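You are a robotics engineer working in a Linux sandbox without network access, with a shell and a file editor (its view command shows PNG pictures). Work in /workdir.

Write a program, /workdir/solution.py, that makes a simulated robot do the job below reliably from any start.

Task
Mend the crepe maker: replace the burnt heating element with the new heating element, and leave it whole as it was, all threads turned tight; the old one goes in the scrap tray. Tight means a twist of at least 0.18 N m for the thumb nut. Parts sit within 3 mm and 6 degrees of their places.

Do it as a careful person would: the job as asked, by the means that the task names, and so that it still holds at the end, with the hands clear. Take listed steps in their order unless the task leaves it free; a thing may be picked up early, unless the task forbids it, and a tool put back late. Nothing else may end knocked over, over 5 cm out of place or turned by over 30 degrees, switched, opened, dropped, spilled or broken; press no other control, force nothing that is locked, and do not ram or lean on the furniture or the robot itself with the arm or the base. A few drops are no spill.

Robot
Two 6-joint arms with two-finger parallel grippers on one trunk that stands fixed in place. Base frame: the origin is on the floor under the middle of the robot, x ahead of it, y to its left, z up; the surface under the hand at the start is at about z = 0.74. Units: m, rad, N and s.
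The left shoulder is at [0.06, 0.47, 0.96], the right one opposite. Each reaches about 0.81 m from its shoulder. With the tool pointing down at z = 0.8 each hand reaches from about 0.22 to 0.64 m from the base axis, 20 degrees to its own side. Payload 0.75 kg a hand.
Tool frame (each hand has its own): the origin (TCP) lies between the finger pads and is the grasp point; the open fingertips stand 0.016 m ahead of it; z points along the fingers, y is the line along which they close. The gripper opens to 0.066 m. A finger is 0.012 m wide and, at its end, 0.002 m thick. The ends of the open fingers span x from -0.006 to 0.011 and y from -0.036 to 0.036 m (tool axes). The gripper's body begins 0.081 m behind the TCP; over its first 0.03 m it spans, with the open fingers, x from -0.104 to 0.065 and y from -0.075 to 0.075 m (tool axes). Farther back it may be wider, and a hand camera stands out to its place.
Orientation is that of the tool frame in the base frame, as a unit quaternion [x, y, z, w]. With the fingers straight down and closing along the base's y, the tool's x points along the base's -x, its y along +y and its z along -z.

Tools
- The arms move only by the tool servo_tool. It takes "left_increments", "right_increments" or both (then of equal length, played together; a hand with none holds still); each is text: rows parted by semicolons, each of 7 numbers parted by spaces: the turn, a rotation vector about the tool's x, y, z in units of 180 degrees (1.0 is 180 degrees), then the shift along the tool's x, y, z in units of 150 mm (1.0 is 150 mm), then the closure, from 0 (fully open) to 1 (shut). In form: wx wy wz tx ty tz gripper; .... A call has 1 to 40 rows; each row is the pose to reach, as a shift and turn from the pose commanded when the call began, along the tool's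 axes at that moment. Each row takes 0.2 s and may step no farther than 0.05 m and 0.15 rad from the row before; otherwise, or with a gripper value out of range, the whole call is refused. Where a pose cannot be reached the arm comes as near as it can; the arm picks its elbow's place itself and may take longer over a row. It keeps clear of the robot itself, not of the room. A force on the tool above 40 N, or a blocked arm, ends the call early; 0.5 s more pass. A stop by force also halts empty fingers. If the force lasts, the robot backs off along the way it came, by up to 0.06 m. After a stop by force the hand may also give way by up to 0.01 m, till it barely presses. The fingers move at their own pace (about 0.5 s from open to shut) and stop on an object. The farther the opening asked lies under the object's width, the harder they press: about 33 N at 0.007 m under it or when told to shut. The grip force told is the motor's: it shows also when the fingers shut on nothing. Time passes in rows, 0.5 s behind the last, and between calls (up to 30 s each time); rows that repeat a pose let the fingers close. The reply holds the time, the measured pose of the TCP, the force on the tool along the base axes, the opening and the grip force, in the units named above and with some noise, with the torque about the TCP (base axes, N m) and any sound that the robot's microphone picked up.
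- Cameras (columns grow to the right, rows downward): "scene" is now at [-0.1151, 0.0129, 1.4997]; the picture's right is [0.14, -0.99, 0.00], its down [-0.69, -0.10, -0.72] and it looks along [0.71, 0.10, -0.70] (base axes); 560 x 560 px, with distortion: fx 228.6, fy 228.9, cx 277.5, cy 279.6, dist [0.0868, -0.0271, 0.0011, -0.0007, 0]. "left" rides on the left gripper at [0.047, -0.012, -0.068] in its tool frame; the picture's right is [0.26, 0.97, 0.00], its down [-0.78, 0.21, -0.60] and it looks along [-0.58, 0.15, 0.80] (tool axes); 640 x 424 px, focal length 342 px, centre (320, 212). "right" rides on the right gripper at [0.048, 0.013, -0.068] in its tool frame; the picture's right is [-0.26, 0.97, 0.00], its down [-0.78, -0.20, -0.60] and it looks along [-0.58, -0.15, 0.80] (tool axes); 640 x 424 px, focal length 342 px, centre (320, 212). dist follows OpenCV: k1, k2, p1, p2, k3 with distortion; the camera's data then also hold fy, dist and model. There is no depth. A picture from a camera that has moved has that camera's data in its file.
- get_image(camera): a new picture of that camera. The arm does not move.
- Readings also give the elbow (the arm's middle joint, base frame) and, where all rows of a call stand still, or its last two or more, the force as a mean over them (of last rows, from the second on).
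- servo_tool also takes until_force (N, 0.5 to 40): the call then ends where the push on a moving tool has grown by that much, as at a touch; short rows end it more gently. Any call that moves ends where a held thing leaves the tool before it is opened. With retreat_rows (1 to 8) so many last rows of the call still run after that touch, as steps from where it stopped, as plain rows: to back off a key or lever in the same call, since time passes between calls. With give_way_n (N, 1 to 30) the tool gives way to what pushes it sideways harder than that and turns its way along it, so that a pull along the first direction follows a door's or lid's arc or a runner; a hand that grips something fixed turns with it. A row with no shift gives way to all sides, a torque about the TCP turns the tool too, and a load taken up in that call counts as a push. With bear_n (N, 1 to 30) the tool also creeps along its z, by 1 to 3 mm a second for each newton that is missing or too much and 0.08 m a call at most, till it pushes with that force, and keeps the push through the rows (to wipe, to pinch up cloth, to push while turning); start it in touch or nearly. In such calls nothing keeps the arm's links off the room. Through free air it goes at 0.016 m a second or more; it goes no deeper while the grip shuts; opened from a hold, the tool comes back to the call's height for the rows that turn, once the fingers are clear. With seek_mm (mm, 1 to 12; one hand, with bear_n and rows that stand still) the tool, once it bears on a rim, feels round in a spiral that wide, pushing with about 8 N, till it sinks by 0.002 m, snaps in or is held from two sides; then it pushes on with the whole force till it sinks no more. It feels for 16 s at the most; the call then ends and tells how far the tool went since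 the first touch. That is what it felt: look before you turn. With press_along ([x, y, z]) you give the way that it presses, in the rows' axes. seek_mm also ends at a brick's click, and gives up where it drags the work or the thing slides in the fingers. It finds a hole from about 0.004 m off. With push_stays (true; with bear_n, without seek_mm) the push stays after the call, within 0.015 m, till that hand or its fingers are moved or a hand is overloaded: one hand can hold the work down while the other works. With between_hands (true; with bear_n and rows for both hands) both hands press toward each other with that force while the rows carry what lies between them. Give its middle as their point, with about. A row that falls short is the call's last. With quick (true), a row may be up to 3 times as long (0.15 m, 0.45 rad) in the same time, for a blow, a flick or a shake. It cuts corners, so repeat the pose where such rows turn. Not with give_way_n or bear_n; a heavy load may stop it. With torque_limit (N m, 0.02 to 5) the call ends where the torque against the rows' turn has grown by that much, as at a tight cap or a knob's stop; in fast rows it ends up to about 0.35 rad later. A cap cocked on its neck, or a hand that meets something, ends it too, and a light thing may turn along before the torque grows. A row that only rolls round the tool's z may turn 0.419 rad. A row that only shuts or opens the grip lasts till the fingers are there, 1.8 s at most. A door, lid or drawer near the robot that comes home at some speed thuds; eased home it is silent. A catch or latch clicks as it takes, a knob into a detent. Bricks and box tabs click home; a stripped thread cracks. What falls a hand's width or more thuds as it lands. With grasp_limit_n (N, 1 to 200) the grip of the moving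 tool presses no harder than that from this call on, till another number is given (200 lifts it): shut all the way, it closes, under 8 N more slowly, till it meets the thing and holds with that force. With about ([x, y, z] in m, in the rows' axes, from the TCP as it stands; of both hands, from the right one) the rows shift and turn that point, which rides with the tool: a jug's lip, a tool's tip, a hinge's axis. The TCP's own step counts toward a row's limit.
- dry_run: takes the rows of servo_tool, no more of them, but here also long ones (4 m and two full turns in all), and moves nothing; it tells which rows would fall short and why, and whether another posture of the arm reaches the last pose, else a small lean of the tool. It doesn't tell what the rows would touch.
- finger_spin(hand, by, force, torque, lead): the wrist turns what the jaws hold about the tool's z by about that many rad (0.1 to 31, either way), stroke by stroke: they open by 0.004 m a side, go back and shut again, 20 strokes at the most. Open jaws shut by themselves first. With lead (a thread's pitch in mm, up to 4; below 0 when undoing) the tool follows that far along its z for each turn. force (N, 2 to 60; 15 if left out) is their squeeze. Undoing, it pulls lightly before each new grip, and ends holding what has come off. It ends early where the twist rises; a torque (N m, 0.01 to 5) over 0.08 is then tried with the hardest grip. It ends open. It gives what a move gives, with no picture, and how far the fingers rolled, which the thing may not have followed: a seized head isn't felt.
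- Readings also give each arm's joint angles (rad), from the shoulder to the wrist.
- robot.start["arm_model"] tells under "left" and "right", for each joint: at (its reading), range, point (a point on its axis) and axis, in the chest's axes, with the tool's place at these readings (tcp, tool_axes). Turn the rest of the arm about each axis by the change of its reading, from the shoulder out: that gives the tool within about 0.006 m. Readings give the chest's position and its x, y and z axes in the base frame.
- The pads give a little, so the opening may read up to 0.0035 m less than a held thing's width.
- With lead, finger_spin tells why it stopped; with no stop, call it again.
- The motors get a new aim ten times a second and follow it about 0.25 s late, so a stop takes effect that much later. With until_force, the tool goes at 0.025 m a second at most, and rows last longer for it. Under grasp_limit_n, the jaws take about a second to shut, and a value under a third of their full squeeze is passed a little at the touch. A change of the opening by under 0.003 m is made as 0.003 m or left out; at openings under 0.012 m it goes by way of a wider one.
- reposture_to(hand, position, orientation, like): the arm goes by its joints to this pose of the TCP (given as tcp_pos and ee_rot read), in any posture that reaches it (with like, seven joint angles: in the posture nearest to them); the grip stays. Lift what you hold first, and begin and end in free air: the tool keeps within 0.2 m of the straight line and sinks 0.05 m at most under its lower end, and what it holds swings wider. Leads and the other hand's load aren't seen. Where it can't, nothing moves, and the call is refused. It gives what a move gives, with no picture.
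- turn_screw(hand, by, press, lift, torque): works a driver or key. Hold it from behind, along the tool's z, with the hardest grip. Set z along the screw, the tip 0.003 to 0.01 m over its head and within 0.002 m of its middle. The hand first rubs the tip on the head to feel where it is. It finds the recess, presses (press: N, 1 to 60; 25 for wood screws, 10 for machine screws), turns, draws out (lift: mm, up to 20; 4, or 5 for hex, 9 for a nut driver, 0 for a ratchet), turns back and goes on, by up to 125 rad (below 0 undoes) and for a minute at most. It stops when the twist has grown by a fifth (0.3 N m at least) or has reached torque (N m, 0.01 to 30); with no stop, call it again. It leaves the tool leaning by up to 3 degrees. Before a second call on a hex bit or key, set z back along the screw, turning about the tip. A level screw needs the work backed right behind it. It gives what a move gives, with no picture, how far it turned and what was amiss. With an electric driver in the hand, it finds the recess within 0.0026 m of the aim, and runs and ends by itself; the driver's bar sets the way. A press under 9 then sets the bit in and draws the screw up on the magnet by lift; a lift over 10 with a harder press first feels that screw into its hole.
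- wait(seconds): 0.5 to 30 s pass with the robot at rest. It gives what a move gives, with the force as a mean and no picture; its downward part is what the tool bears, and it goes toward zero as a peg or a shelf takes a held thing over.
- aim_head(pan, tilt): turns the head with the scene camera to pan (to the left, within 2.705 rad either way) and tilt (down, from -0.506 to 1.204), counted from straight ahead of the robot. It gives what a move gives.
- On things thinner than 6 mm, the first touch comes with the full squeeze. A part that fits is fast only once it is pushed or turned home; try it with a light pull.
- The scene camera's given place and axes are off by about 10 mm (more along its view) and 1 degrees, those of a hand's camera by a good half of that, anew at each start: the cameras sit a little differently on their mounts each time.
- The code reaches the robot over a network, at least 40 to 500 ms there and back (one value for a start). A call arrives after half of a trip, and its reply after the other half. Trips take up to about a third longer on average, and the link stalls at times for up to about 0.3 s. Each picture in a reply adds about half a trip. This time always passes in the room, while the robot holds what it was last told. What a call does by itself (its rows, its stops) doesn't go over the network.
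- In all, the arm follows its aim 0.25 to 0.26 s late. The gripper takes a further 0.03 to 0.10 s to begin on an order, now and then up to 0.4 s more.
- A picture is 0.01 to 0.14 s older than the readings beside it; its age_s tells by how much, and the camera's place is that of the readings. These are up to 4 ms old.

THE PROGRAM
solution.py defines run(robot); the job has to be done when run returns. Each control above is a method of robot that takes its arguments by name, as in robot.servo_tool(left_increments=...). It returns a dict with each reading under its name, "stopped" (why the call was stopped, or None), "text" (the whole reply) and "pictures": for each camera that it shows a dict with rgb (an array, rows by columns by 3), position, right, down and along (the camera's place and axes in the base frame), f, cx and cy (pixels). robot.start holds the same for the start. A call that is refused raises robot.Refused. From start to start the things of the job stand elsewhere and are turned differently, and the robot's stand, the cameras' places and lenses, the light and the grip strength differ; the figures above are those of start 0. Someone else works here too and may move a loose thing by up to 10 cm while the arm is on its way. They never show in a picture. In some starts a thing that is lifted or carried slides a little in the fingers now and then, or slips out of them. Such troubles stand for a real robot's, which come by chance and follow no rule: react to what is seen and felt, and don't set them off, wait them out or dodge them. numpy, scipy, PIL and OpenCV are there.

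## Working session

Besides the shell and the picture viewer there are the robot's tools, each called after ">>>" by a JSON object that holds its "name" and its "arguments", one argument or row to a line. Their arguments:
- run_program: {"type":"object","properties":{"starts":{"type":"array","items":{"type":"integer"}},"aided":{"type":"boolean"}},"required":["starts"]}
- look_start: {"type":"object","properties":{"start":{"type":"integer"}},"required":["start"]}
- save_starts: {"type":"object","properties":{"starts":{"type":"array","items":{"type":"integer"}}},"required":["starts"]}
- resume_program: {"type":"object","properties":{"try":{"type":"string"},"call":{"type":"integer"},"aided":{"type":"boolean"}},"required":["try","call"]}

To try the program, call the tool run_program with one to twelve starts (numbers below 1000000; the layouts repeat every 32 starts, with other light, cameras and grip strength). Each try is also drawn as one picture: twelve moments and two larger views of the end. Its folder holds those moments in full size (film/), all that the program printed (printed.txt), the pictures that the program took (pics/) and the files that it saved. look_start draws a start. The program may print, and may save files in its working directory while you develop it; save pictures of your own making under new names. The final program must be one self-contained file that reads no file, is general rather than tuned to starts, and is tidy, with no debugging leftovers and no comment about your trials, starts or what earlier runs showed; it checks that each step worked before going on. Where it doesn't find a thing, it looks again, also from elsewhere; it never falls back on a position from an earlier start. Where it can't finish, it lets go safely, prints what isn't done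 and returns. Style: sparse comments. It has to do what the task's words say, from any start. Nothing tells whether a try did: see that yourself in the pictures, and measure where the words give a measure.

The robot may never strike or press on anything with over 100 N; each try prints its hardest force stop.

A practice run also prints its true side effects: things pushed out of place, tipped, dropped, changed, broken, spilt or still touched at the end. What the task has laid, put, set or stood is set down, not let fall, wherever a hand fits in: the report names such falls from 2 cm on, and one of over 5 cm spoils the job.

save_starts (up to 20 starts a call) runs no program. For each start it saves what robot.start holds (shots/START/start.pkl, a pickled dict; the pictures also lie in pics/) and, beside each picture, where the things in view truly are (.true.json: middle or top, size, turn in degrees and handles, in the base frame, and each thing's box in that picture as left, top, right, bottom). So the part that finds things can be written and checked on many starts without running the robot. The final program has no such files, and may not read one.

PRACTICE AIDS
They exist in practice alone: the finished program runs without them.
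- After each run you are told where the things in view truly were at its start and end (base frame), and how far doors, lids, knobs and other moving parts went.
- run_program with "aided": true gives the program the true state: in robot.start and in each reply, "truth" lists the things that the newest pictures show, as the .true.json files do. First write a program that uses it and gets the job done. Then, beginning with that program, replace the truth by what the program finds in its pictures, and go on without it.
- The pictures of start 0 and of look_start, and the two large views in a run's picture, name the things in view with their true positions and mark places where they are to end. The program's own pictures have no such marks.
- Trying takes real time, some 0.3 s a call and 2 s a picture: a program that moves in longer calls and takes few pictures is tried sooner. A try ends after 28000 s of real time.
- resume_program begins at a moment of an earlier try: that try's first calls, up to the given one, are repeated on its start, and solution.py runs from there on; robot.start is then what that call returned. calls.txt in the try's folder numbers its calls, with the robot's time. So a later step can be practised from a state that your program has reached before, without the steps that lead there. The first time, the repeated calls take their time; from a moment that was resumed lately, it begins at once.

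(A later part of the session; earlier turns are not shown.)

View /workdir/pics/a.png

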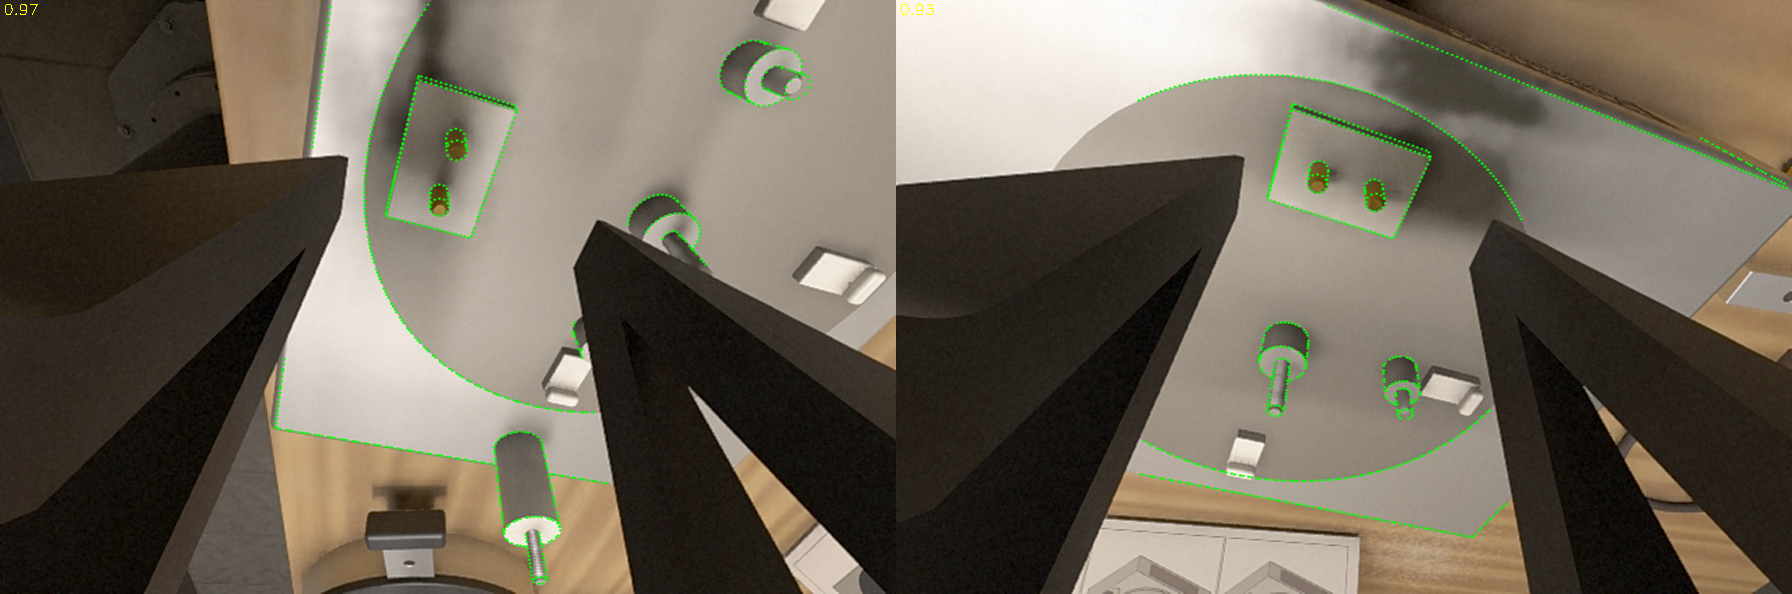

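```bash
cd /workdir/dev; ls -la . src; wc -l src/* x1.py ecommon.py devhead.py lib.py sim.py; cat exp.sh; cat src/00_head.py src/10_kin.py
```

```text
.:
total 396
drwxr-xr-x 4 agent agent   4096 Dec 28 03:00 .
drwxr-xr-x 8 agent agent   4096 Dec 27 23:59 ..
-rw-r--r-- 1 agent agent   1826 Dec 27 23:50 ba.py
-rw-r--r-- 1 agent agent   2734 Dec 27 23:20 base0.py
-rw-r--r-- 1 agent agent   5972 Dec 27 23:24 base1.py
-rw-r--r-- 1 agent agent   3828 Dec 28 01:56 devhead.py
-rw-r--r-- 1 agent agent  11185 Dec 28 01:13 e.py
-rw-r--r-- 1 agent agent   8280 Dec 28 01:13 ecommon.py
-rwxr-xr-x 1 agent agent    210 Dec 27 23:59 exp.sh
-rw-r--r-- 1 agent agent   1975 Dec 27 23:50 fing.py
-rw-r--r-- 1 agent agent   1828 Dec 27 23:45 fric.py
-rw-r--r-- 1 agent agent   2012 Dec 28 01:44 inner.py
-rw-r--r-- 1 agent agent   1445 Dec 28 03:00 inner2.py
-rw-r--r-- 1 agent agent    730 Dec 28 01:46 k.py
-rw-r--r-- 1 agent agent   1182 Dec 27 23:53 kerr.py
-rw-r--r-- 1 agent agent   1075 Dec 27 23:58 kerr2.py
-rw-r--r-- 1 agent agent    687 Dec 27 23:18 kin.py
-rw-r--r-- 1 agent agent   1238 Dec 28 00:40 lay.py
-rw-r--r-- 1 agent agent   2350 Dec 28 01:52 lib.py
-rw-r--r-- 1 agent agent 244154 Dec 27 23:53 mk.pkl
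-rw-r--r-- 1 agent agent   2989 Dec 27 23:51 mk.py
-rw-r--r-- 1 agent agent    640 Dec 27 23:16 mont.py
-rw-r--r-- 1 agent agent   2837 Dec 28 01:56 sim.py
drwxr-xr-x 2 agent agent   4096 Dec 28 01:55 src
drwxr-xr-x 2 agent agent   4096 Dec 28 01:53 src_old
-rw-r--r-- 1 agent agent    437 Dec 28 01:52 stiff.py
-rw-r--r-- 1 agent agent    625 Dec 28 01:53 t1.py
-rw-r--r-- 1 agent agent    269 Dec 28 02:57 t2.py
-rw-r--r-- 1 agent agent    662 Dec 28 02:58 t3.py
-rw-r--r-- 1 agent agent    688 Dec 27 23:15 tab.py
-rw-r--r-- 1 agent agent   1256 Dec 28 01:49 tab2.py
-rw-r--r-- 1 agent agent    529 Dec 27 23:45 vm.py
-rw-r--r-- 1 agent agent   7090 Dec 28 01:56 x1.py
-rw-r--r-- 1 agent agent    407 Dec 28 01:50 z.py

src:
total 60
drwxr-xr-x 2 agent agent  4096 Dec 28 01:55 .
drwxr-xr-x 4 agent agent  4096 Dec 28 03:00 ..
-rw-r--r-- 1 agent agent  1477 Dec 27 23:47 00_head.py
-rw-r--r-- 1 agent agent  1851 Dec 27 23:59 10_kin.py
-rw-r--r-- 1 agent agent 14201 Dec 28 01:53 20_vision.py
-rw-r--r-- 1 agent agent  2864 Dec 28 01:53 30_shapes.py
-rw-r--r-- 1 agent agent 12050 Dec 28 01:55 40_arm.py
-rw-r--r-- 1 agent agent  7819 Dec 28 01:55 50_handling.py
-rw-r--r-- 1 agent agent  2464 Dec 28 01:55 60_nuts.py
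   83 src/00_head.py
   50 src/10_kin.py
  280 src/20_vision.py
   91 src/30_shapes.py
  289 src/40_arm.py
  169 src/50_handling.py
   63 src/60_nuts.py
  129 x1.py
  170 ecommon.py
   64 devhead.py
   39 lib.py
   51 sim.py
 1478 total
#!/bin/bash
# usage: exp.sh file  -> builds solution.py from the library, dev helpers and an experiment
cd /workdir/dev; cat src/[0-8]*.py devhead.py "$1" > ../solution.py; python3 -m py_compile ../solution.py
"""Replaces the heating element of a crepe maker with two soft arms, guided by the hand cameras."""
import cv2
import numpy as np
from scipy.optimize import least_squares
from scipy.spatial.transform import Rotation

MM = 1e-3
DEG = np.pi / 180
TABLE = 0.74
SIDE = {'left': 1.0, 'right': -1.0}
X, Y, Z = np.eye(3)


# ---------------------------------------------------------------- poses

def tf(p=(0, 0, 0), w=(0, 0, 0)):
    T = np.eye(4)
    T[:3, :3] = cv2.Rodrigues(np.array(w, float))[0]
    T[:3, 3] = p
    return T


def inv(T):
    out = np.eye(4)
    out[:3, :3] = T[:3, :3].T
    out[:3, 3] = -T[:3, :3].T @ T[:3, 3]
    return out


def rx(a):
    return tf(w=(a, 0, 0))


def ry(a):
    return tf(w=(0, a, 0))


def rz(a):
    return tf(w=(0, 0, a))


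def up(z):
    return tf((0, 0, z))


def rotvec(T):
    return Rotation.from_matrix(T[:3, :3]).as_rotvec()


def twist(T):
    return np.r_[T[:3, 3], rotvec(T)]


def apply(T, P):
    return np.asarray(P, float) @ T[:3, :3].T + T[:3, 3]


def norm(v):
    return np.linalg.norm(v, axis=-1)


def unit(v):
    return v / (norm(v)[..., None] + 1e-12)


def wrap(a):
    return (a + np.pi) % (2 * np.pi) - np.pi


def yaw_of(T):
    return np.arctan2(T[1, 0] - T[0, 1], T[0, 0] + T[1, 1])


def tilt_of(T):
    return np.arccos(np.clip(abs(T[2, 2]), 0, 1))


def flat(x, y, z, yaw):
    return tf((x, y, z), (0, 0, yaw))


def blend(A, B, t):
    return tf((B - A)[:3, 3] * t) @ A @ tf(w=rotvec(inv(A) @ B) * t)


# ---------------------------------------------------------------- arm geometry

LOW = np.array([-3.0, -1.75, 0.2, -3.0, 0.12, -3.0])
HIGH = np.array([3.0, 1.2, 3.05, 3.0, 2.17, 3.0])
UPPER, FORE, HAND = np.array([0.05955, 0, 0.3]), 0.3, 0.1998


def shoulder(side):
    return np.array([0.06, 0.47 * side, 0.96])


def links(side, q):
    A = [tf(shoulder(side), (0, 0, -side * q[0]))]
    A.append(A[-1] @ ry(q[1]))
    A.append(A[-1] @ tf(UPPER, (0, q[2], 0)))
    A.append(A[-1] @ tf((0, 0, FORE), (0, 0, -side * q[3])))
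    A.append(A[-1] @ ry(q[4]))
    A.append(A[-1] @ tf((0, 0, HAND), (0, 0, -side * q[5])))
    return A


def forward(side, q):
    return links(side, q)[-1]


def jacobian(side, q):
    A = links(side, q)
    axes = np.array([T[:3, 1] if i in (1, 2, 4) else -side * T[:3, 2] for i, T in enumerate(A)])
    return np.c_[np.cross(axes, [(A[-1] - T)[:3, 3] for T in A]), axes].T


def inverse(side, T):
    """Joints for a tool pose, elbow up; NaN where the wrist is out of reach."""
    w = T[:3, 3] - HAND * T[:3, 2] - shoulder(side)
    upper, crook = norm(UPPER), np.arctan2(UPPER[0], UPPER[2])
    cosine = (w @ w - upper ** 2 - FORE ** 2) / (2 * upper * FORE)
    if abs(cosine) > 1:
        return np.full(6, np.nan)
    bend, waist = np.arccos(cosine), np.arctan2(w[1], w[0])
    lift = np.arctan2(norm(w[:2]), w[2]) - np.arctan2(FORE * np.sin(bend), upper + FORE * cosine) - crook
    R = inv(rz(waist) @ ry(lift + bend + crook)) @ T
    return np.array([-side * waist, lift, bend + crook, -side * np.arctan2(R[1, 2], R[0, 2]),
                     np.arccos(np.clip(R[2, 2], -1, 1)), -side * np.arctan2(R[2, 1], -R[2, 0])])


def down(p, yaw=0.0, pitch=0.0):
    """Fingers down. At yaw 0 they close along y and the camera looks along +x; pitch tips them that way."""
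    return tf(p) @ rz(yaw) @ ry(np.pi - pitch)
```

```bash
cd /workdir/dev; cat src/20_vision.py src/30_shapes.py
```

```text
# ---------------------------------------------------------------- fitting outlines to pictures

class Shape:
    """Outline samples and hiding solids of a rigid thing. Built in mm, kept in m."""

    def __init__(self, step=1.5):
        self.step, self.data, self.solids = step, np.zeros((0, 17)), []
        self.weight = 1.0

    def curve(self, P, T, length, r=0.0, side=0, faces=None, own=-1):
        row = np.zeros((len(P), 17))
        row[:, :3], row[:, 3:6] = P * MM, T
        row[:, 6:11] = r * MM, side, own, length / len(P) * MM, self.weight
        if faces is not None:
            row[:, 11:] = np.ravel(faces)
        self.data = np.vstack([self.data, row])

    def join(self, other, shift=np.zeros(3)):
        data = other.data.copy()
        data[:, :3] += shift
        data[data[:, 8] >= 0, 8] += len(self.solids)
        self.data = np.vstack([self.data, data])
        self.solids += [(kind, a + shift, b + shift * (1 if kind == 'box' else Z)) for kind, a, b in other.solids]
        return self

    def line(self, a, b, **kw):
        a, b = np.array(a, float), np.array(b, float)
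        n = max(2, int(norm(b - a) / self.step + 0.37))
        self.curve(a + np.outer((np.arange(n) + 0.5) / n, b - a), unit(b - a), norm(b - a), **kw)

    def circle(self, x, y, z, radius, span=(0, 2 * np.pi), **kw):
        length = radius * (span[1] - span[0])
        n = max(10, int(length / self.step + 0.37))
        a = span[0] + (np.arange(n) + 0.5) / n * (span[1] - span[0])
        c, s = np.cos(a), np.sin(a)
        self.curve(np.c_[x + radius * c, y + radius * s, z + 0 * a], np.c_[-s, c, 0 * a], length, **kw)

    def box(self, lo, hi, r=0.0, foot=True):
        lo, hi = np.minimum(lo, hi).astype(float), np.maximum(lo, hi).astype(float)
        self.solids.append(('box', (lo + 0.3 + 0.3 * r) * MM, (hi - 0.3 - 0.3 * r) * MM))
        for k, i, j in ((0, 1, 2), (1, 2, 0), (2, 0, 1)):
            for si, sj in ((-1, -1), (-1, 1), (1, -1), (1, 1)):
                if not foot and ((i == 2 and si < 0) or (j == 2 and sj < 0)):
                    continue
                a = lo + r
                a[i], a[j] = (hi[i] - r if si > 0 else a[i]), (hi[j] - r if sj > 0 else a[j])
                b = a.copy()
                b[k] = hi[k] - r
                if r == 0:
                    self.line(a, b)
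                    continue
                for side in (-1, 1):
                    self.line(a, b, r=r, side=side, faces=(si * np.eye(3)[i], sj * np.eye(3)[j]),
                              own=len(self.solids) - 1)

    def drum(self, x, y, r, z0, z1, foot=True, top=True):
        self.solids.append(('drum', np.array([x, y, z0 + 0.2]) * MM, np.array([r - 0.3, 0, z1 - 0.2]) * MM))
        for z in [z0] * foot + [z1] * top:
            self.circle(x, y, z, r)
        for side in (-1, 1):
            self.line((x, y, z0), (x, y, z1), r=r, side=side, own=len(self.solids) - 1)

    def hides(self, P, eye, own=-1):
        hidden = np.zeros(len(P), bool)
        D = eye - P
        D[np.abs(D) < 1e-9] = 1e-9
        for k, (kind, a, b) in enumerate(self.solids):
            t0, t1 = (a - P) / D, (b - P) / D
            near, far = np.minimum(t0, t1), np.maximum(t0, t1)
            if kind == 'box':
                near, far = near.max(1), far.min(1)
            else:
                o, d = P[:, :2] - a[:2], D[:, :2]
                dd = (d * d).sum(1)
                mid = -(o * d).sum(1) / dd
                half2 = mid ** 2 - ((o * o).sum(1) - b[0] ** 2) / dd
                half = np.where(half2 > 0, np.sqrt(np.abs(half2)), -1.0)
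                near, far = np.maximum(near[:, 2], mid - half), np.minimum(far[:, 2], mid + half)
            hidden |= (far > np.maximum(near, 0)) & (near < 1) & (own != k)
        return hidden

    def points(self, eye, rows=slice(None)):
        d = self.data[rows]
        P, T, r = d[:, :3], d[:, 3:6], d[:, 6]
        across = eye - P
        across -= T * (across * T).sum(1)[:, None]
        sine = np.clip(r / (norm(across) + 1e-9), 0, 1)[:, None]
        across = unit(across)
        n = d[:, 7:8] * np.cross(T, across) * np.sqrt(1 - sine ** 2) + across * sine
        facing = ((n * d[:, 11:14]).sum(1) >= 0) & ((n * d[:, 14:17]).sum(1) >= 0)
        return P + r[:, None] * n, facing


class Picture:
    """A camera picture with its lens, edge maps and a mask of the pixels that may be used."""

    def __init__(self, raw):
        self.rgb = np.ascontiguousarray(raw['rgb'])
        self.K = np.array([[raw['f'], 0, raw['cx']], [0, raw.get('fy', raw['f']), raw['cy']], [0, 0, 1.0]])
        if 'dist' in raw:
            self.rgb = cv2.undistort(self.rgb, self.K, np.array(raw['dist'], float))
        self.h, self.w = self.rgb.shape[:2]
        self.told = np.eye(4)
        self.told[:3, :3] = Rotation.from_matrix(np.c_[raw['right'], raw['down'], raw['along']]).as_matrix()
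        self.told[:3, 3] = raw['position']
        self.pose = self.told
        level = np.percentile(self.rgb[..., 1], 80) + 10.0
        self.soft = cv2.GaussianBlur(np.sqrt((self.rgb.astype(np.float32) + 4) / level), (0, 0), 0.8)
        self.free = np.ones((self.h, self.w), np.uint8)
        self.maps = {}

    def project(self, P):
        return P[..., :2] / np.maximum(P[..., 2:], 1e-3) * self.K.diagonal()[:2] + self.K[:2, 2] - 0.5

    def ray(self, uv):
        uv = np.asarray(uv, float)
        return np.concatenate([(uv + 0.5 - self.K[:2, 2]) / self.K.diagonal()[:2], np.ones_like(uv[..., :1])], -1)

    def on_level(self, uv, z):
        d = self.ray(uv) @ self.pose[:3, :3].T
        return self.pose[:3, 3] + d * ((z - self.pose[2, 3]) / np.minimum(d[..., 2:], -1e-3))

    def pixel(self, P):
        return self.project(apply(inv(self.pose), P))

    def usable(self, uv, margin=3):
        u, v = np.round(uv[..., 0]).astype(int), np.round(uv[..., 1]).astype(int)
        inside = (u >= margin) & (u < self.w - margin) & (v >= margin) & (v < self.h - margin)
        return inside & (self.free[np.clip(v, 0, self.h - 1), np.clip(u, 0, self.w - 1)] > 0)

    def sample(self, uv, image=None):
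        uv = uv.astype(np.float32)
        return cv2.remap(self.soft if image is None else image, uv[..., 0], uv[..., 1], cv2.INTER_LINEAR,
                         borderMode=cv2.BORDER_REPLICATE)

    def edge_maps(self, blur):
        """Nearness to an edge, for each of twelve directions."""
        if blur not in self.maps:
            soft = cv2.GaussianBlur(self.soft, (0, 0), 0.6)
            gx, gy = cv2.Sobel(soft, -1, 1, 0, scale=0.125), cv2.Sobel(soft, -1, 0, 1, scale=0.125)
            xx, yy, xy = (cv2.GaussianBlur(g.sum(2), (0, 0), 1) for g in (gx * gx, gy * gy, gx * gy))
            angle = 0.5 * np.arctan2(2 * xy, xx - yy)
            size = np.sqrt(np.hypot(xx - yy, 2 * xy))
            size = size ** 2 / (size ** 2 + 0.035 ** 2) * self.free
            grow = cv2.getStructuringElement(cv2.MORPH_ELLIPSE, (blur | 1, blur | 1))
            maps = []
            for k in range(12):
                m = (size * np.cos(angle - k * np.pi / 12) ** 24).astype(np.float32)
                m = cv2.GaussianBlur(cv2.dilate(m, grow), (0, 0), max(0.5, blur / 2.5))
                maps.append(np.pad((m - 0.6 * cv2.blur(m, (41, 41))) * self.free, 1))
            self.maps[blur] = np.array(maps)
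        return self.maps[blur]

    def support(self, uv, normal, blur):
        k = np.round(np.arctan2(normal[..., 1], normal[..., 0]) * 12 / np.pi).astype(int) % 12
        u = np.clip(uv[..., 0] + 1.5, 0, self.w + 1).astype(int)
        v = np.clip(uv[..., 1] + 1.5, 0, self.h + 1).astype(int)
        return self.edge_maps(blur)[k, v, u]

    def edges_near(self, uv, normal, reach):
        """Offsets along the normals, and strengths, of the edges that cross them."""
        pitch = 0.5 if reach < 5 else 1.0
        s = np.arange(-reach - 1.5, reach + 1.6, pitch)
        line = uv[:, None] + s[None, :, None] * normal[:, None]
        along = normal[:, None, ::-1] * (1, -1)
        profile = sum(self.sample(line + t * along) for t in (-1.5, 0, 1.5)) / 3
        g = norm(profile[:, 2:] - profile[:, :-2]) / (2 * pitch)
        a, b, c = g[:, :-2], g[:, 1:-1], g[:, 2:]
        peak = (b > a) & (b >= c) & (b > 0.012) & self.usable(line[:, 2:-2], 1)
        offset = s[2:-2] + pitch * np.clip(0.5 * (a - c) / np.minimum(a - 2 * b + c, -1e-9), -0.5, 0.5)
        return offset, np.where(peak, b ** 2 / (b ** 2 + 0.03 ** 2) * np.sqrt(b / (g.max(1)[:, None] + 1e-9)), 0)


def outline(pic, shape, T, others=(), spacing=3.0, margin=None):
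    """The visible samples of a shape at pose T in the camera: rows, points, pixels, normals, weights."""
    eye = inv(T)[:3, 3]
    P, ok = shape.points(eye)
    C = apply(T, P)
    uv = pic.project(C)
    run = pic.project(C + shape.data[:, 9:10] * (shape.data[:, 3:6] @ T[:3, :3].T)) - uv
    length = np.minimum(norm(run), spacing)
    ok &= (C[:, 2] > 0.02) & (np.diff(np.floor(np.cumsum(length) / spacing + 1e-6), prepend=0) > 0)
    ok &= pic.usable(uv) if margin is None else (np.abs(uv - pic.K[:2, 2]) < pic.K[:2, 2] + margin).all(1)
    rows = np.flatnonzero(ok)
    rows = rows[~shape.hides(P[rows], eye, shape.data[rows, 8])]
    for other, place in others:
        back = inv(place)
        rows = rows[~other.hides(apply(back, C[rows]), back[:3, 3])]
    return rows, P[rows], uv[rows], unit(run[rows])[:, ::-1] * (1, -1), shape.data[rows, 10]


class Fit:
    """A pose in a camera, how sure it is, and how much of the outline the picture bears out."""

    def __init__(self, T, info, share=0.0, count=0.0):
        self.T, self.info, self.share, self.count = T, info, share, count


def refine(pic, shape, T, spread, others=(), reaches=(12, 8, 5, 3, 2), prior=None):
    """Pulls the outline onto the picture's edges. spread: doubt of the prior along and about the shape's axes."""
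    prior = T if prior is None else prior
    stiff = np.diag(1 / np.square(spread)) if np.ndim(spread) == 1 else spread
    fit = Fit(T, np.zeros((6, 6)))
    for reach in reaches:
        rows, P, uv, normal, weight = outline(pic, shape, T, others)
        if len(rows) < 6:
            return Fit(T, np.zeros((6, 6)))
        offset, strength = pic.edges_near(uv, normal, reach)
        for scale in (reach / 1.5, reach / 2.2, reach / 3, reach / 3):
            C = apply(T, P)
            miss = offset - ((pic.project(C) - uv) * normal).sum(1)[:, None]
            vote = strength / (1 + (miss / scale) ** 2) ** 2
            best = vote.argmax(1)[:, None]
            miss, vote = np.take_along_axis(miss, best, 1)[:, 0], np.take_along_axis(vote, best, 1)[:, 0]
            slope = np.c_[normal, -(normal * C[:, :2]).sum(1) / C[:, 2]] * (pic.K[0, 0] / C[:, 2:]) @ T[:3, :3]
            J = np.c_[slope, np.cross(P, slope)]
            w = vote * weight / (1.0 + scale ** 2)
            info = J.T @ (J * w[:, None])
            step = np.linalg.solve(info + stiff, J.T @ (w * miss) - stiff @ twist(inv(prior) @ T))
            T = T @ tf(step[:3], step[3:])
        good = ((strength > 0.2) & (np.abs(miss[:, None] + offset - np.take_along_axis(offset, best, 1)) < 1.3)).any(1)
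        fit = Fit(T, info, float(good @ weight / weight.sum()), float(good @ weight))
    return fit


def swing(pic, shape, T, others=(), reach=48, rolls=(0,), zooms=(1,), keep=3):
    """Poses that fit best when the camera is swung by up to reach pixels."""
    blur = 5 if reach > 20 else 3
    steps = np.arange(-reach, reach + 1, blur - 1.0)
    shifts = np.stack(np.meshgrid(steps, steps), -1).reshape(-1, 2)
    rows, P, uv, normal, weight = outline(pic, shape, T, others, spacing=6.0, margin=60)
    if len(rows) < 6:
        return [T]
    C = apply(T, P)
    middle = unit(unit(C).mean(0))
    turns = Rotation.from_rotvec(np.c_[-shifts[:, 1], shifts[:, 0], 0 * shifts[:, 0]] / pic.K[0, 0]).as_matrix()
    found = []
    for roll in rolls:
        for zoom in zooms:
            move = tf(middle * (zoom - 1) * norm(C).mean(), middle * roll)
            score = pic.support(pic.project(apply(move, C) @ turns.transpose(0, 2, 1)), normal, blur) @ weight
            grid = score.reshape(len(steps), -1).astype(np.float32)
            for k in np.flatnonzero(grid == cv2.dilate(grid, np.ones((3, 3)))):
                found.append((score[k], k, move))
    found.sort(key=lambda f: -f[0])
    return [tf(w=Rotation.from_matrix(turns[k]).as_rotvec()) @ move @ T for _, k, move in found[:keep]]


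def find(pic, shape, T, spread, others=(), reach=18):
    """Fits a shape that is expected near the pose T, given in the base frame like those of the things that hide it."""
    back = inv(pic.pose)
    T, others = back @ T, [(other, back @ P) for other, P in others]
    if reach > 20:
        starts = swing(pic, shape, T, others, reach, rolls=(-0.06, 0, 0.06), zooms=(0.96, 1, 1.04))
    else:
        starts = [T] + swing(pic, shape, T, others, reach, keep=2)
    return max((refine(pic, shape, S, spread, others, prior=T) for S in starts), key=lambda f: f.count)


def scan(pic, shape, middle, size, yaws, keep=4):
    """Level poses within size of the middle, at its height, that fit the picture best."""
    back = inv(pic.pose)
    scale = pic.K[0, 0] / max(apply(back, middle)[2], 0.1)
    blur = 3 if scale < 0.5 else 9
    pitch = (blur - 1) / scale
    axes = [np.arange(-half, half + pitch, pitch) for half in np.broadcast_to(size, 2)]
    grid = np.stack(np.meshgrid(*axes, [0.0], indexing='ij'), -1).reshape(-1, 3)
    found = []
    for yaw in yaws:
        T = back @ flat(*middle, yaw)
        rows, P, uv, normal, weight = outline(pic, shape, T, spacing=4.0, margin=np.inf)
        few = slice(None, None, len(rows) // 90 + 1)
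        C = (apply(T, P[few])[None] + (grid @ back[:3, :3].T)[:, None]).astype(np.float32)
        score = pic.support(pic.project(C), normal[few], blur) @ weight[few] / weight[few].sum()
        field = score.reshape(len(axes[0]), -1).astype(np.float32)
        peaks = np.flatnonzero(field == cv2.dilate(field, np.ones((5, 5))))
        found += [(score[k], flat(*(middle + grid[k]), yaw)) for k in peaks[np.argsort(-score[peaks])[:keep]]]
    return [T for _, T in sorted(found, key=lambda f: -f[0])[:keep]]


# ---------------------------------------------------------------- the things, in mm

MOUNT = {'left': tf((0.0476, -0.0126, -0.068), (-0.5435, -0.4183, 1.2643)),
         'right': tf((0.0476, 0.0126, -0.068), (-0.4479, -0.5818, 1.759))}


def finger_corners(opening, back):
    """The four corners of a finger's cross-section, back mm behind its tip."""
    y, z = opening / 2 / MM, 16 - back
    return np.array([(x, y + thick, z) for thick in (0.099 * back, 2.08 + 0.432 * back)
                     for x in (7.73 + 0.203 * back, -2.06 - 0.359 * back)])


def fingers_shape(opening):
    s = Shape(1.0)
    for mirror in ((1, 1, 1), (1, -1, 1)):
        tip, near, mid, far = (finger_corners(opening, back) * mirror for back in (0, 1, 26, 40))
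        s.line(tip[0], tip[1])
        s.line(near[1], far[1])
        s.line(near[2], mid[2])
    return s


def mask_fingers(pic, mount, opening):
    for mirror in ((1, 1, 1), (1, -1, 1)):
        base = np.array([(x, opening / 2 / MM + y, z) for x in (-25, 30) for y in (4, 32) for z in (-22, -55)])
        for P in (np.vstack([finger_corners(opening, back) for back in (0, 62)]), base):
            uv = pic.project(apply(inv(mount), P * mirror * MM))
            hull = cv2.convexHull(np.clip(uv, -5000, 5000).astype(np.int32))
            cv2.fillConvexPoly(pic.free, hull, 0)
            cv2.polylines(pic.free, [hull], True, 0, 7)


def housing_shape():
    s = Shape()
    s.box((-146.6, -116.6, 0), (146.6, 116.6, 60.3), foot=False)
    s.circle(0, 0, 60.5, 99.8)
    for x in (-130, 130):
        s.drum(x, 0, 11.9, 60.5, 103.4)
        s.drum(x, 0, 2.85, 103.4, 122, foot=False, top=False)
    s.drum(0, 0, 9.2, 61.5, 74, top=False)
    s.drum(0, 0, 2.85, 74, 97.4, foot=False, top=False)
    s.box((-20, -90, 61), (20, -60, 65.8), foot=False)
    return s


def plate_shape():
    s = Shape()
    s.drum(0, 0, 109.4, 33.2, 42.3)
    s.drum(0, 0, 107.7, 0, 33.2, top=False)
    for g in (-1, 1):
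        s.box((100 * g, -17.9, 31), (165 * g, 17.9, 36.5))
        s.box((157.3 * g, -27.7, 21.2), (176.8 * g, 27.7, 41.6), r=3.7)
        s.circle(130 * g, 0, 36.6, 3.9)
    return s


def nut_shape():
    s = Shape(1.0)
    s.drum(0, 0, 13.75, 6.3, 18.1)
    s.drum(0, 0, 7.6, 0, 6.3, top=False)
    s.circle(0, 0, 18.1, 3.05)
    return s


def bar_shape():
    s = Shape()
    s.box((-79.7, -10, 0), (79.7, 10, 10))
    for x in (-50, 0, 50):
        s.circle(x, 0, 10, 3.63)
    return s


def element_shape():
    s = Shape()
    s.box((-19.9, -87.8, 0.5), (19.9, -62.1, 24.6))
    for side in (-1, 1):
        s.circle(0, 0, 4.2, 71.9, r=3.9, side=side)
    return s


def tray_shape():
    s = Shape(3.0)
    s.box((-110, -107.5, 0), (110, 107.5, 22))
    return s


HOUSING, PLATE, NUT, BAR = housing_shape(), plate_shape(), nut_shape(), bar_shape()
ELEMENT, TRAY = element_shape(), tray_shape()
```

```bash
cd /workdir/dev; cat src/40_arm.py
```

```text
# ---------------------------------------------------------------- the robot

class Trouble(Exception):
    pass


FRICTION = np.array([5, 9, 7, 4, 3, 6]) * 1e-3
SLACK = np.array([7, 17, 17, 3, 4, 12]) * 1e-3
STIFFNESS = np.array([75, 180, 180, 50, 130, 20])
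ARM_DOUBT = [0.02, 0.012, 0.018, 0.05, 0.04, 0.05] + [0.7 * MM] * 3 + [0.2 * DEG] * 3
OPEN = 0.066


def closure(opening):
    return float(np.clip(1 - opening / OPEN, 0, 1))


class Rig:
    def __init__(self, robot):
        self.robot, self.now = robot, robot.start
        self.state = np.zeros(24)
        self.doubt = np.diag(np.square(ARM_DOUBT * 2 + [0] * 6))
        self.anchor = np.eye(4)
        self.left, self.right = Arm(self, 'left', 0), Arm(self, 'right', 12)

    def call(self, tool, **arguments):
        self.now = getattr(self.robot, tool)(**arguments)
        return self.now

    def set_anchor(self, T):
        """Takes a thing that stands level at a known height, somewhere near T, as the mark to learn from."""
        self.anchor = flat(*T[:2, 3], TABLE, yaw_of(T))
        self.doubt[24:], self.doubt[:, 24:] = 0, 0
        self.doubt[24:, 24:] = np.diag(np.square([0.05, 0.05, 0.5 * MM, 0.1 * DEG, 0.1 * DEG, 0.3]))

    def picture(self, camera):
        return Picture(self.robot.get_image(camera=camera)['pictures'][camera])

    def play(self, aims, free=False, **options):
        """Plays a list of commanded poses and finger openings for each arm. False if it was cut short."""
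        count = max(len(steps) for steps in aims.values())
        aims = {arm: arm.script(steps, count) for arm, steps in aims.items()}
        for k in range(0, count, 40):
            before = {arm: arm.q for arm in aims}
            rows = {arm.name + '_increments': arm.rows(path[k:k + 40]) for arm, path in aims.items()}
            reply = self.call('servo_tool', **rows, **options)
            cut = bool(reply['stopped']) or 'out of reach' in reply['text']
            for arm, path in aims.items():
                arm.aim = path[k:k + 40][-1][0]
                if cut or {'bear_n', 'give_way_n'} & set(options):
                    arm.resync()
                elif free and k + 40 >= count:
                    arm.rebase(before[arm])
            if cut:
                return False
        return True


class Arm:
    """One arm. Poses are true ones: what the joints read, corrected by what the camera has shown."""

    def __init__(self, rig, name, first):
        self.rig, self.name, self.side, self.first = rig, name, SIDE[name], first
        self.aim = self.read_pose()
        self.grip = closure(self.opening)
        self.mount = MOUNT[name]
        self.way = np.zeros(6)
        self.load, self.carried = None, np.eye(4)

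    @property
    def error(self):
        """Offsets of the six joints and of the camera's mount."""
        return self.rig.state[self.first:self.first + 12]

    def read(self, what):
        return self.rig.now[self.name + '_' + what]

    def read_pose(self):
        return tf(self.read('tcp_pos'), Rotation.from_quat(self.read('ee_rot')).as_rotvec())

    @property
    def opening(self):
        return self.read('opening')

    def joints_of(self, T):
        q = inverse(self.side, T)
        read = np.delete(self.read('joint angles'), 2)
        return q if np.abs(q - read).max() < 0.1 else read

    @property
    def q(self):
        return self.joints_of(self.read_pose())

    def true(self, q):
        return forward(self.side, q + self.error[:6])

    @property
    def pose(self):
        return self.true(self.q)

    @property
    def load_pose(self):
        return self.camera(self.q) @ self.carried

    def placing(self, P):
        """The tool pose that brings the load to the pose P."""
        return P @ inv(self.load_pose) @ self.pose

    def solve(self, T):
        return inverse(self.side, T) - self.error[:6]

    def reaches(self, *poses, spare=0.0):
        q, margin = np.array([self.solve(T) for T in poses]), spare * np.array([0.1, 0.1, 0.45, 0.1, 0.1, 0.1])
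        return bool(np.all(q > LOW + margin) and np.all(q < HIGH - margin))

    def resync(self):
        self.aim = self.read_pose()

    def rebase(self, before):
        """After a move through free air the command can only be a friction's breadth from the joints."""
        q = self.q
        lead = self.joints_of(self.aim) - q
        lead = np.where(np.abs(q - before) > 0.012, self.way * FRICTION, np.clip(lead, -1.4 * FRICTION, 1.4 * FRICTION))
        self.aim = forward(self.side, q + lead)

    def script(self, steps, count):
        aim, out = self.aim, []
        for step in steps:
            if np.ndim(step):
                aim = step
            else:
                self.grip = closure(step)
            out.append((aim, self.grip))
        return out + out[-1:] * (count - len(out))

    def rows(self, script):
        back = inv(self.aim)
        return '; '.join(' '.join('%.6f' % v for v in (*rotvec(back @ T) / np.pi, *(back @ T)[:3, 3] / 0.15, grip))
                         for T, grip in script)

    def aims(self, joints):
        """Commands that lead each joint by its friction, so that the tool follows the path."""
        q, lead, out = self.q, self.joints_of(self.aim) - self.q, []
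        for target in joints:
            moves = np.abs(target - q) > 2.5e-3
            self.way = np.where(moves, np.sign(target - q), self.way)
            lead = np.where(moves, self.way * FRICTION, lead)
            q = np.where(moves, target, q)
            out.append(forward(self.side, q + lead))
        return out

    def straight(self, A, B, step):
        move = twist(inv(A) @ B)
        n = int(max(norm(move[:3]) / step, norm(move[3:]) / 0.1)) + 1
        return [self.solve(blend(A, B, k / n)) for k in range(1, n + 1)]

    def arc(self, A, B):
        """Joints from pose A to pose B that never dip below both; a long roll is made first, by itself."""
        a, b = self.solve(A), self.solve(B)
        n = int(max(np.abs(b - a)[:5].max() / 0.09, norm((B - A)[:3, 3]) / 0.03)) + 1
        excess = b[5] - a[5] - np.clip(b[5] - a[5], -0.06 * n - 0.3, 0.06 * n + 0.3)
        rolls = int(np.ceil(abs(excess) / 0.39))
        joints = [a + np.eye(6)[5] * excess * (k + 1) / rolls for k in range(rolls)]
        a = a + np.eye(6)[5] * excess
        for n in range(n, 99):
            poses = [self.true(a + (b - a) * k / n) for k in range(n + 1)]
            poses = [up(max(0, min(A[2, 3], B[2, 3]) - T[2, 3])) @ T for T in poses]
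            steps = np.array([twist(inv(S) @ T) for S, T in zip(poses, poses[1:])])
            if norm(steps[:, :3]).max() < 0.033 and norm(steps[:, 3:]).max() < 0.115:
                break
        return joints + [self.solve(T) for T in poses[1:]]

    def checked(self, joints):
        if np.isnan(joints).any() or (np.abs(np.clip(joints[-1], LOW, HIGH) - joints[-1]) > 0.1).any():
            raise Trouble('a pose is out of reach of the %s arm' % self.name)
        return self.aims(joints)

    def path(self, poses, step=0.02):
        return self.checked([q for A, B in zip([self.pose] + list(poses), poses) for q in self.straight(A, B, step)])

    def route(self, T, height=0.0):
        """Up, across with the tool no lower than height, and down."""
        A, B = (up(max(0, height - P[2, 3])) @ P for P in (self.pose, T))
        self.checked([self.solve(A), self.solve(B)])
        return self.checked(self.straight(self.pose, A, 0.03) * int(height > self.pose[2, 3]) + self.arc(A, B)
                            + self.straight(B, T, 0.03) * int(height > T[2, 3]))

    def swing(self, T, height=0.0):
        return self.rig.play({self: self.route(T, height)}, free=True)

    def line(self, *poses, step=0.02, free=True, **options):
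        return self.rig.play({self: self.path(poses, step)}, free=free, **options)

    def relax(self):
        self.rig.play({self: [self.read_pose()]})

    def hold(self, rows=2, **options):
        return self.rig.play({self: [self.aim] * rows}, **options)

    def fingers(self, opening):
        self.rig.play({self: [opening]})

    def joint_steps(self, point, shift, turn=None):
        """Steps of the shoulder and the wrist that shift a point held by the hand and turn it about the vertical."""
        J = jacobian(self.side, self.q + self.error[:6])
        J = np.vstack([J[:3] + np.cross(J[3:].T, point - self.pose[:3, 3]).T, J[5]])
        used, wanted = ([1, 3, 4], shift) if turn is None else ([1, 3, 4, 5], np.r_[shift, turn])
        steps = np.zeros(6)
        steps[used] = np.linalg.solve(J[:len(used), used], wanted)
        return steps

    def nudged(self, steps):
        """Commands for small steps of single joints; one that turns back first takes up its slack."""
        way = np.where(steps != 0, np.sign(steps), self.way)
        start, self.way = self.joints_of(self.aim) + (way - self.way) / 2 * SLACK, way
        n = int(np.abs(steps).max() / 0.012) + 1
        return [forward(self.side, start + steps * k / n) for k in range(1, n + 1)]

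    def pressing(self, T, force):
        """The command that holds the tool at T while it exerts a force."""
        q = self.solve(T)
        return forward(self.side, q + jacobian(self.side, q)[:3].T @ force / STIFFNESS)

    def settle(self, T, tolerance=1.5 * MM, tries=2):
        for _ in range(tries):
            if norm((T - self.pose)[:3, 3]) < tolerance:
                return
            self.line(T)

    # the camera

    def camera(self, q):
        return self.true(q) @ tf(self.error[6:9], self.error[9:]) @ self.mount

    def look(self, mask=True):
        pic = self.rig.picture(self.name)
        pic.q = self.joints_of(pic.told @ inv(MOUNT[self.name]))
        pic.pose = self.camera(pic.q)
        if mask:
            mask_fingers(pic, self.mount, self.opening)
        return pic

    def view(self, target, distance, yaw, pitch=0.0, row=0.25):
        """The tool pose that shows a point above the middle of the picture."""
        T = down((0, 0, 0), yaw, pitch)
        return tf(np.asarray(target) - apply(T @ self.mount, unit(np.array([0, -row, 1])) * distance)) @ T

    def find_mount(self):
        """Finds where the camera sits, from the fingers' outline at two openings."""
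        prior, spread = inv(MOUNT[self.name]), np.array([4 * MM] * 3 + [0.4 * DEG] * 3)
        stiff = np.diag(spread ** -2)
        for opening in (OPEN, 0.036):
            self.fingers(opening)
            pic, shape = self.look(mask=False), fingers_shape(self.opening)
            starts = swing(pic, shape, prior, zooms=(0.88, 0.94, 1, 1.06, 1.12), keep=8) if opening == OPEN else [prior]
            fit = max((refine(pic, shape, T, stiff, prior=prior) for T in starts),
                      key=lambda f: f.count)
            if fit.share < 0.8:
                self.fingers(OPEN)
                return False
            prior, stiff = fit.T, stiff + fit.info
        self.mount = inv(prior)
        self.fingers(OPEN)
        return True

    def learn(self, pic, fit, creep=0.0):
        """Kalman update of the arms' offsets and the anchor's pose from a view of the anchor."""
        rig = self.rig
        P, joints = rig.doubt, np.arange(6) + self.first
        P[joints, joints] += 0.7e-3 ** 2
        P[[24, 25, 29], [24, 25, 29]] += np.square([1, 1, 6]) * creep ** 2
        state, anchor = rig.state, rig.anchor

        def residual(x):
            rig.state = state + x[:24]
            return twist(inv(fit.T) @ inv(self.camera(pic.q)) @ anchor @ tf(x[24:27], x[27:]))

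        R = 4 * np.linalg.inv(fit.info + np.eye(6)) + np.diag(np.square([0.2 * MM] * 3 + [0.1 * DEG] * 3))
        x = np.zeros(30)
        for _ in range(2):
            r = residual(x)
            H = np.array([(residual(x + 1e-5 * e) - r) / 1e-5 for e in np.eye(30)]).T
            K = P @ H.T @ np.linalg.inv(H @ P @ H.T + R)
            x = K @ (H @ x - r)
        rig.state, rig.anchor = state + x[:24], anchor @ tf(x[24:27], x[27:])
        rig.doubt = P - K @ H @ P
        pic.pose = self.camera(pic.q)
```

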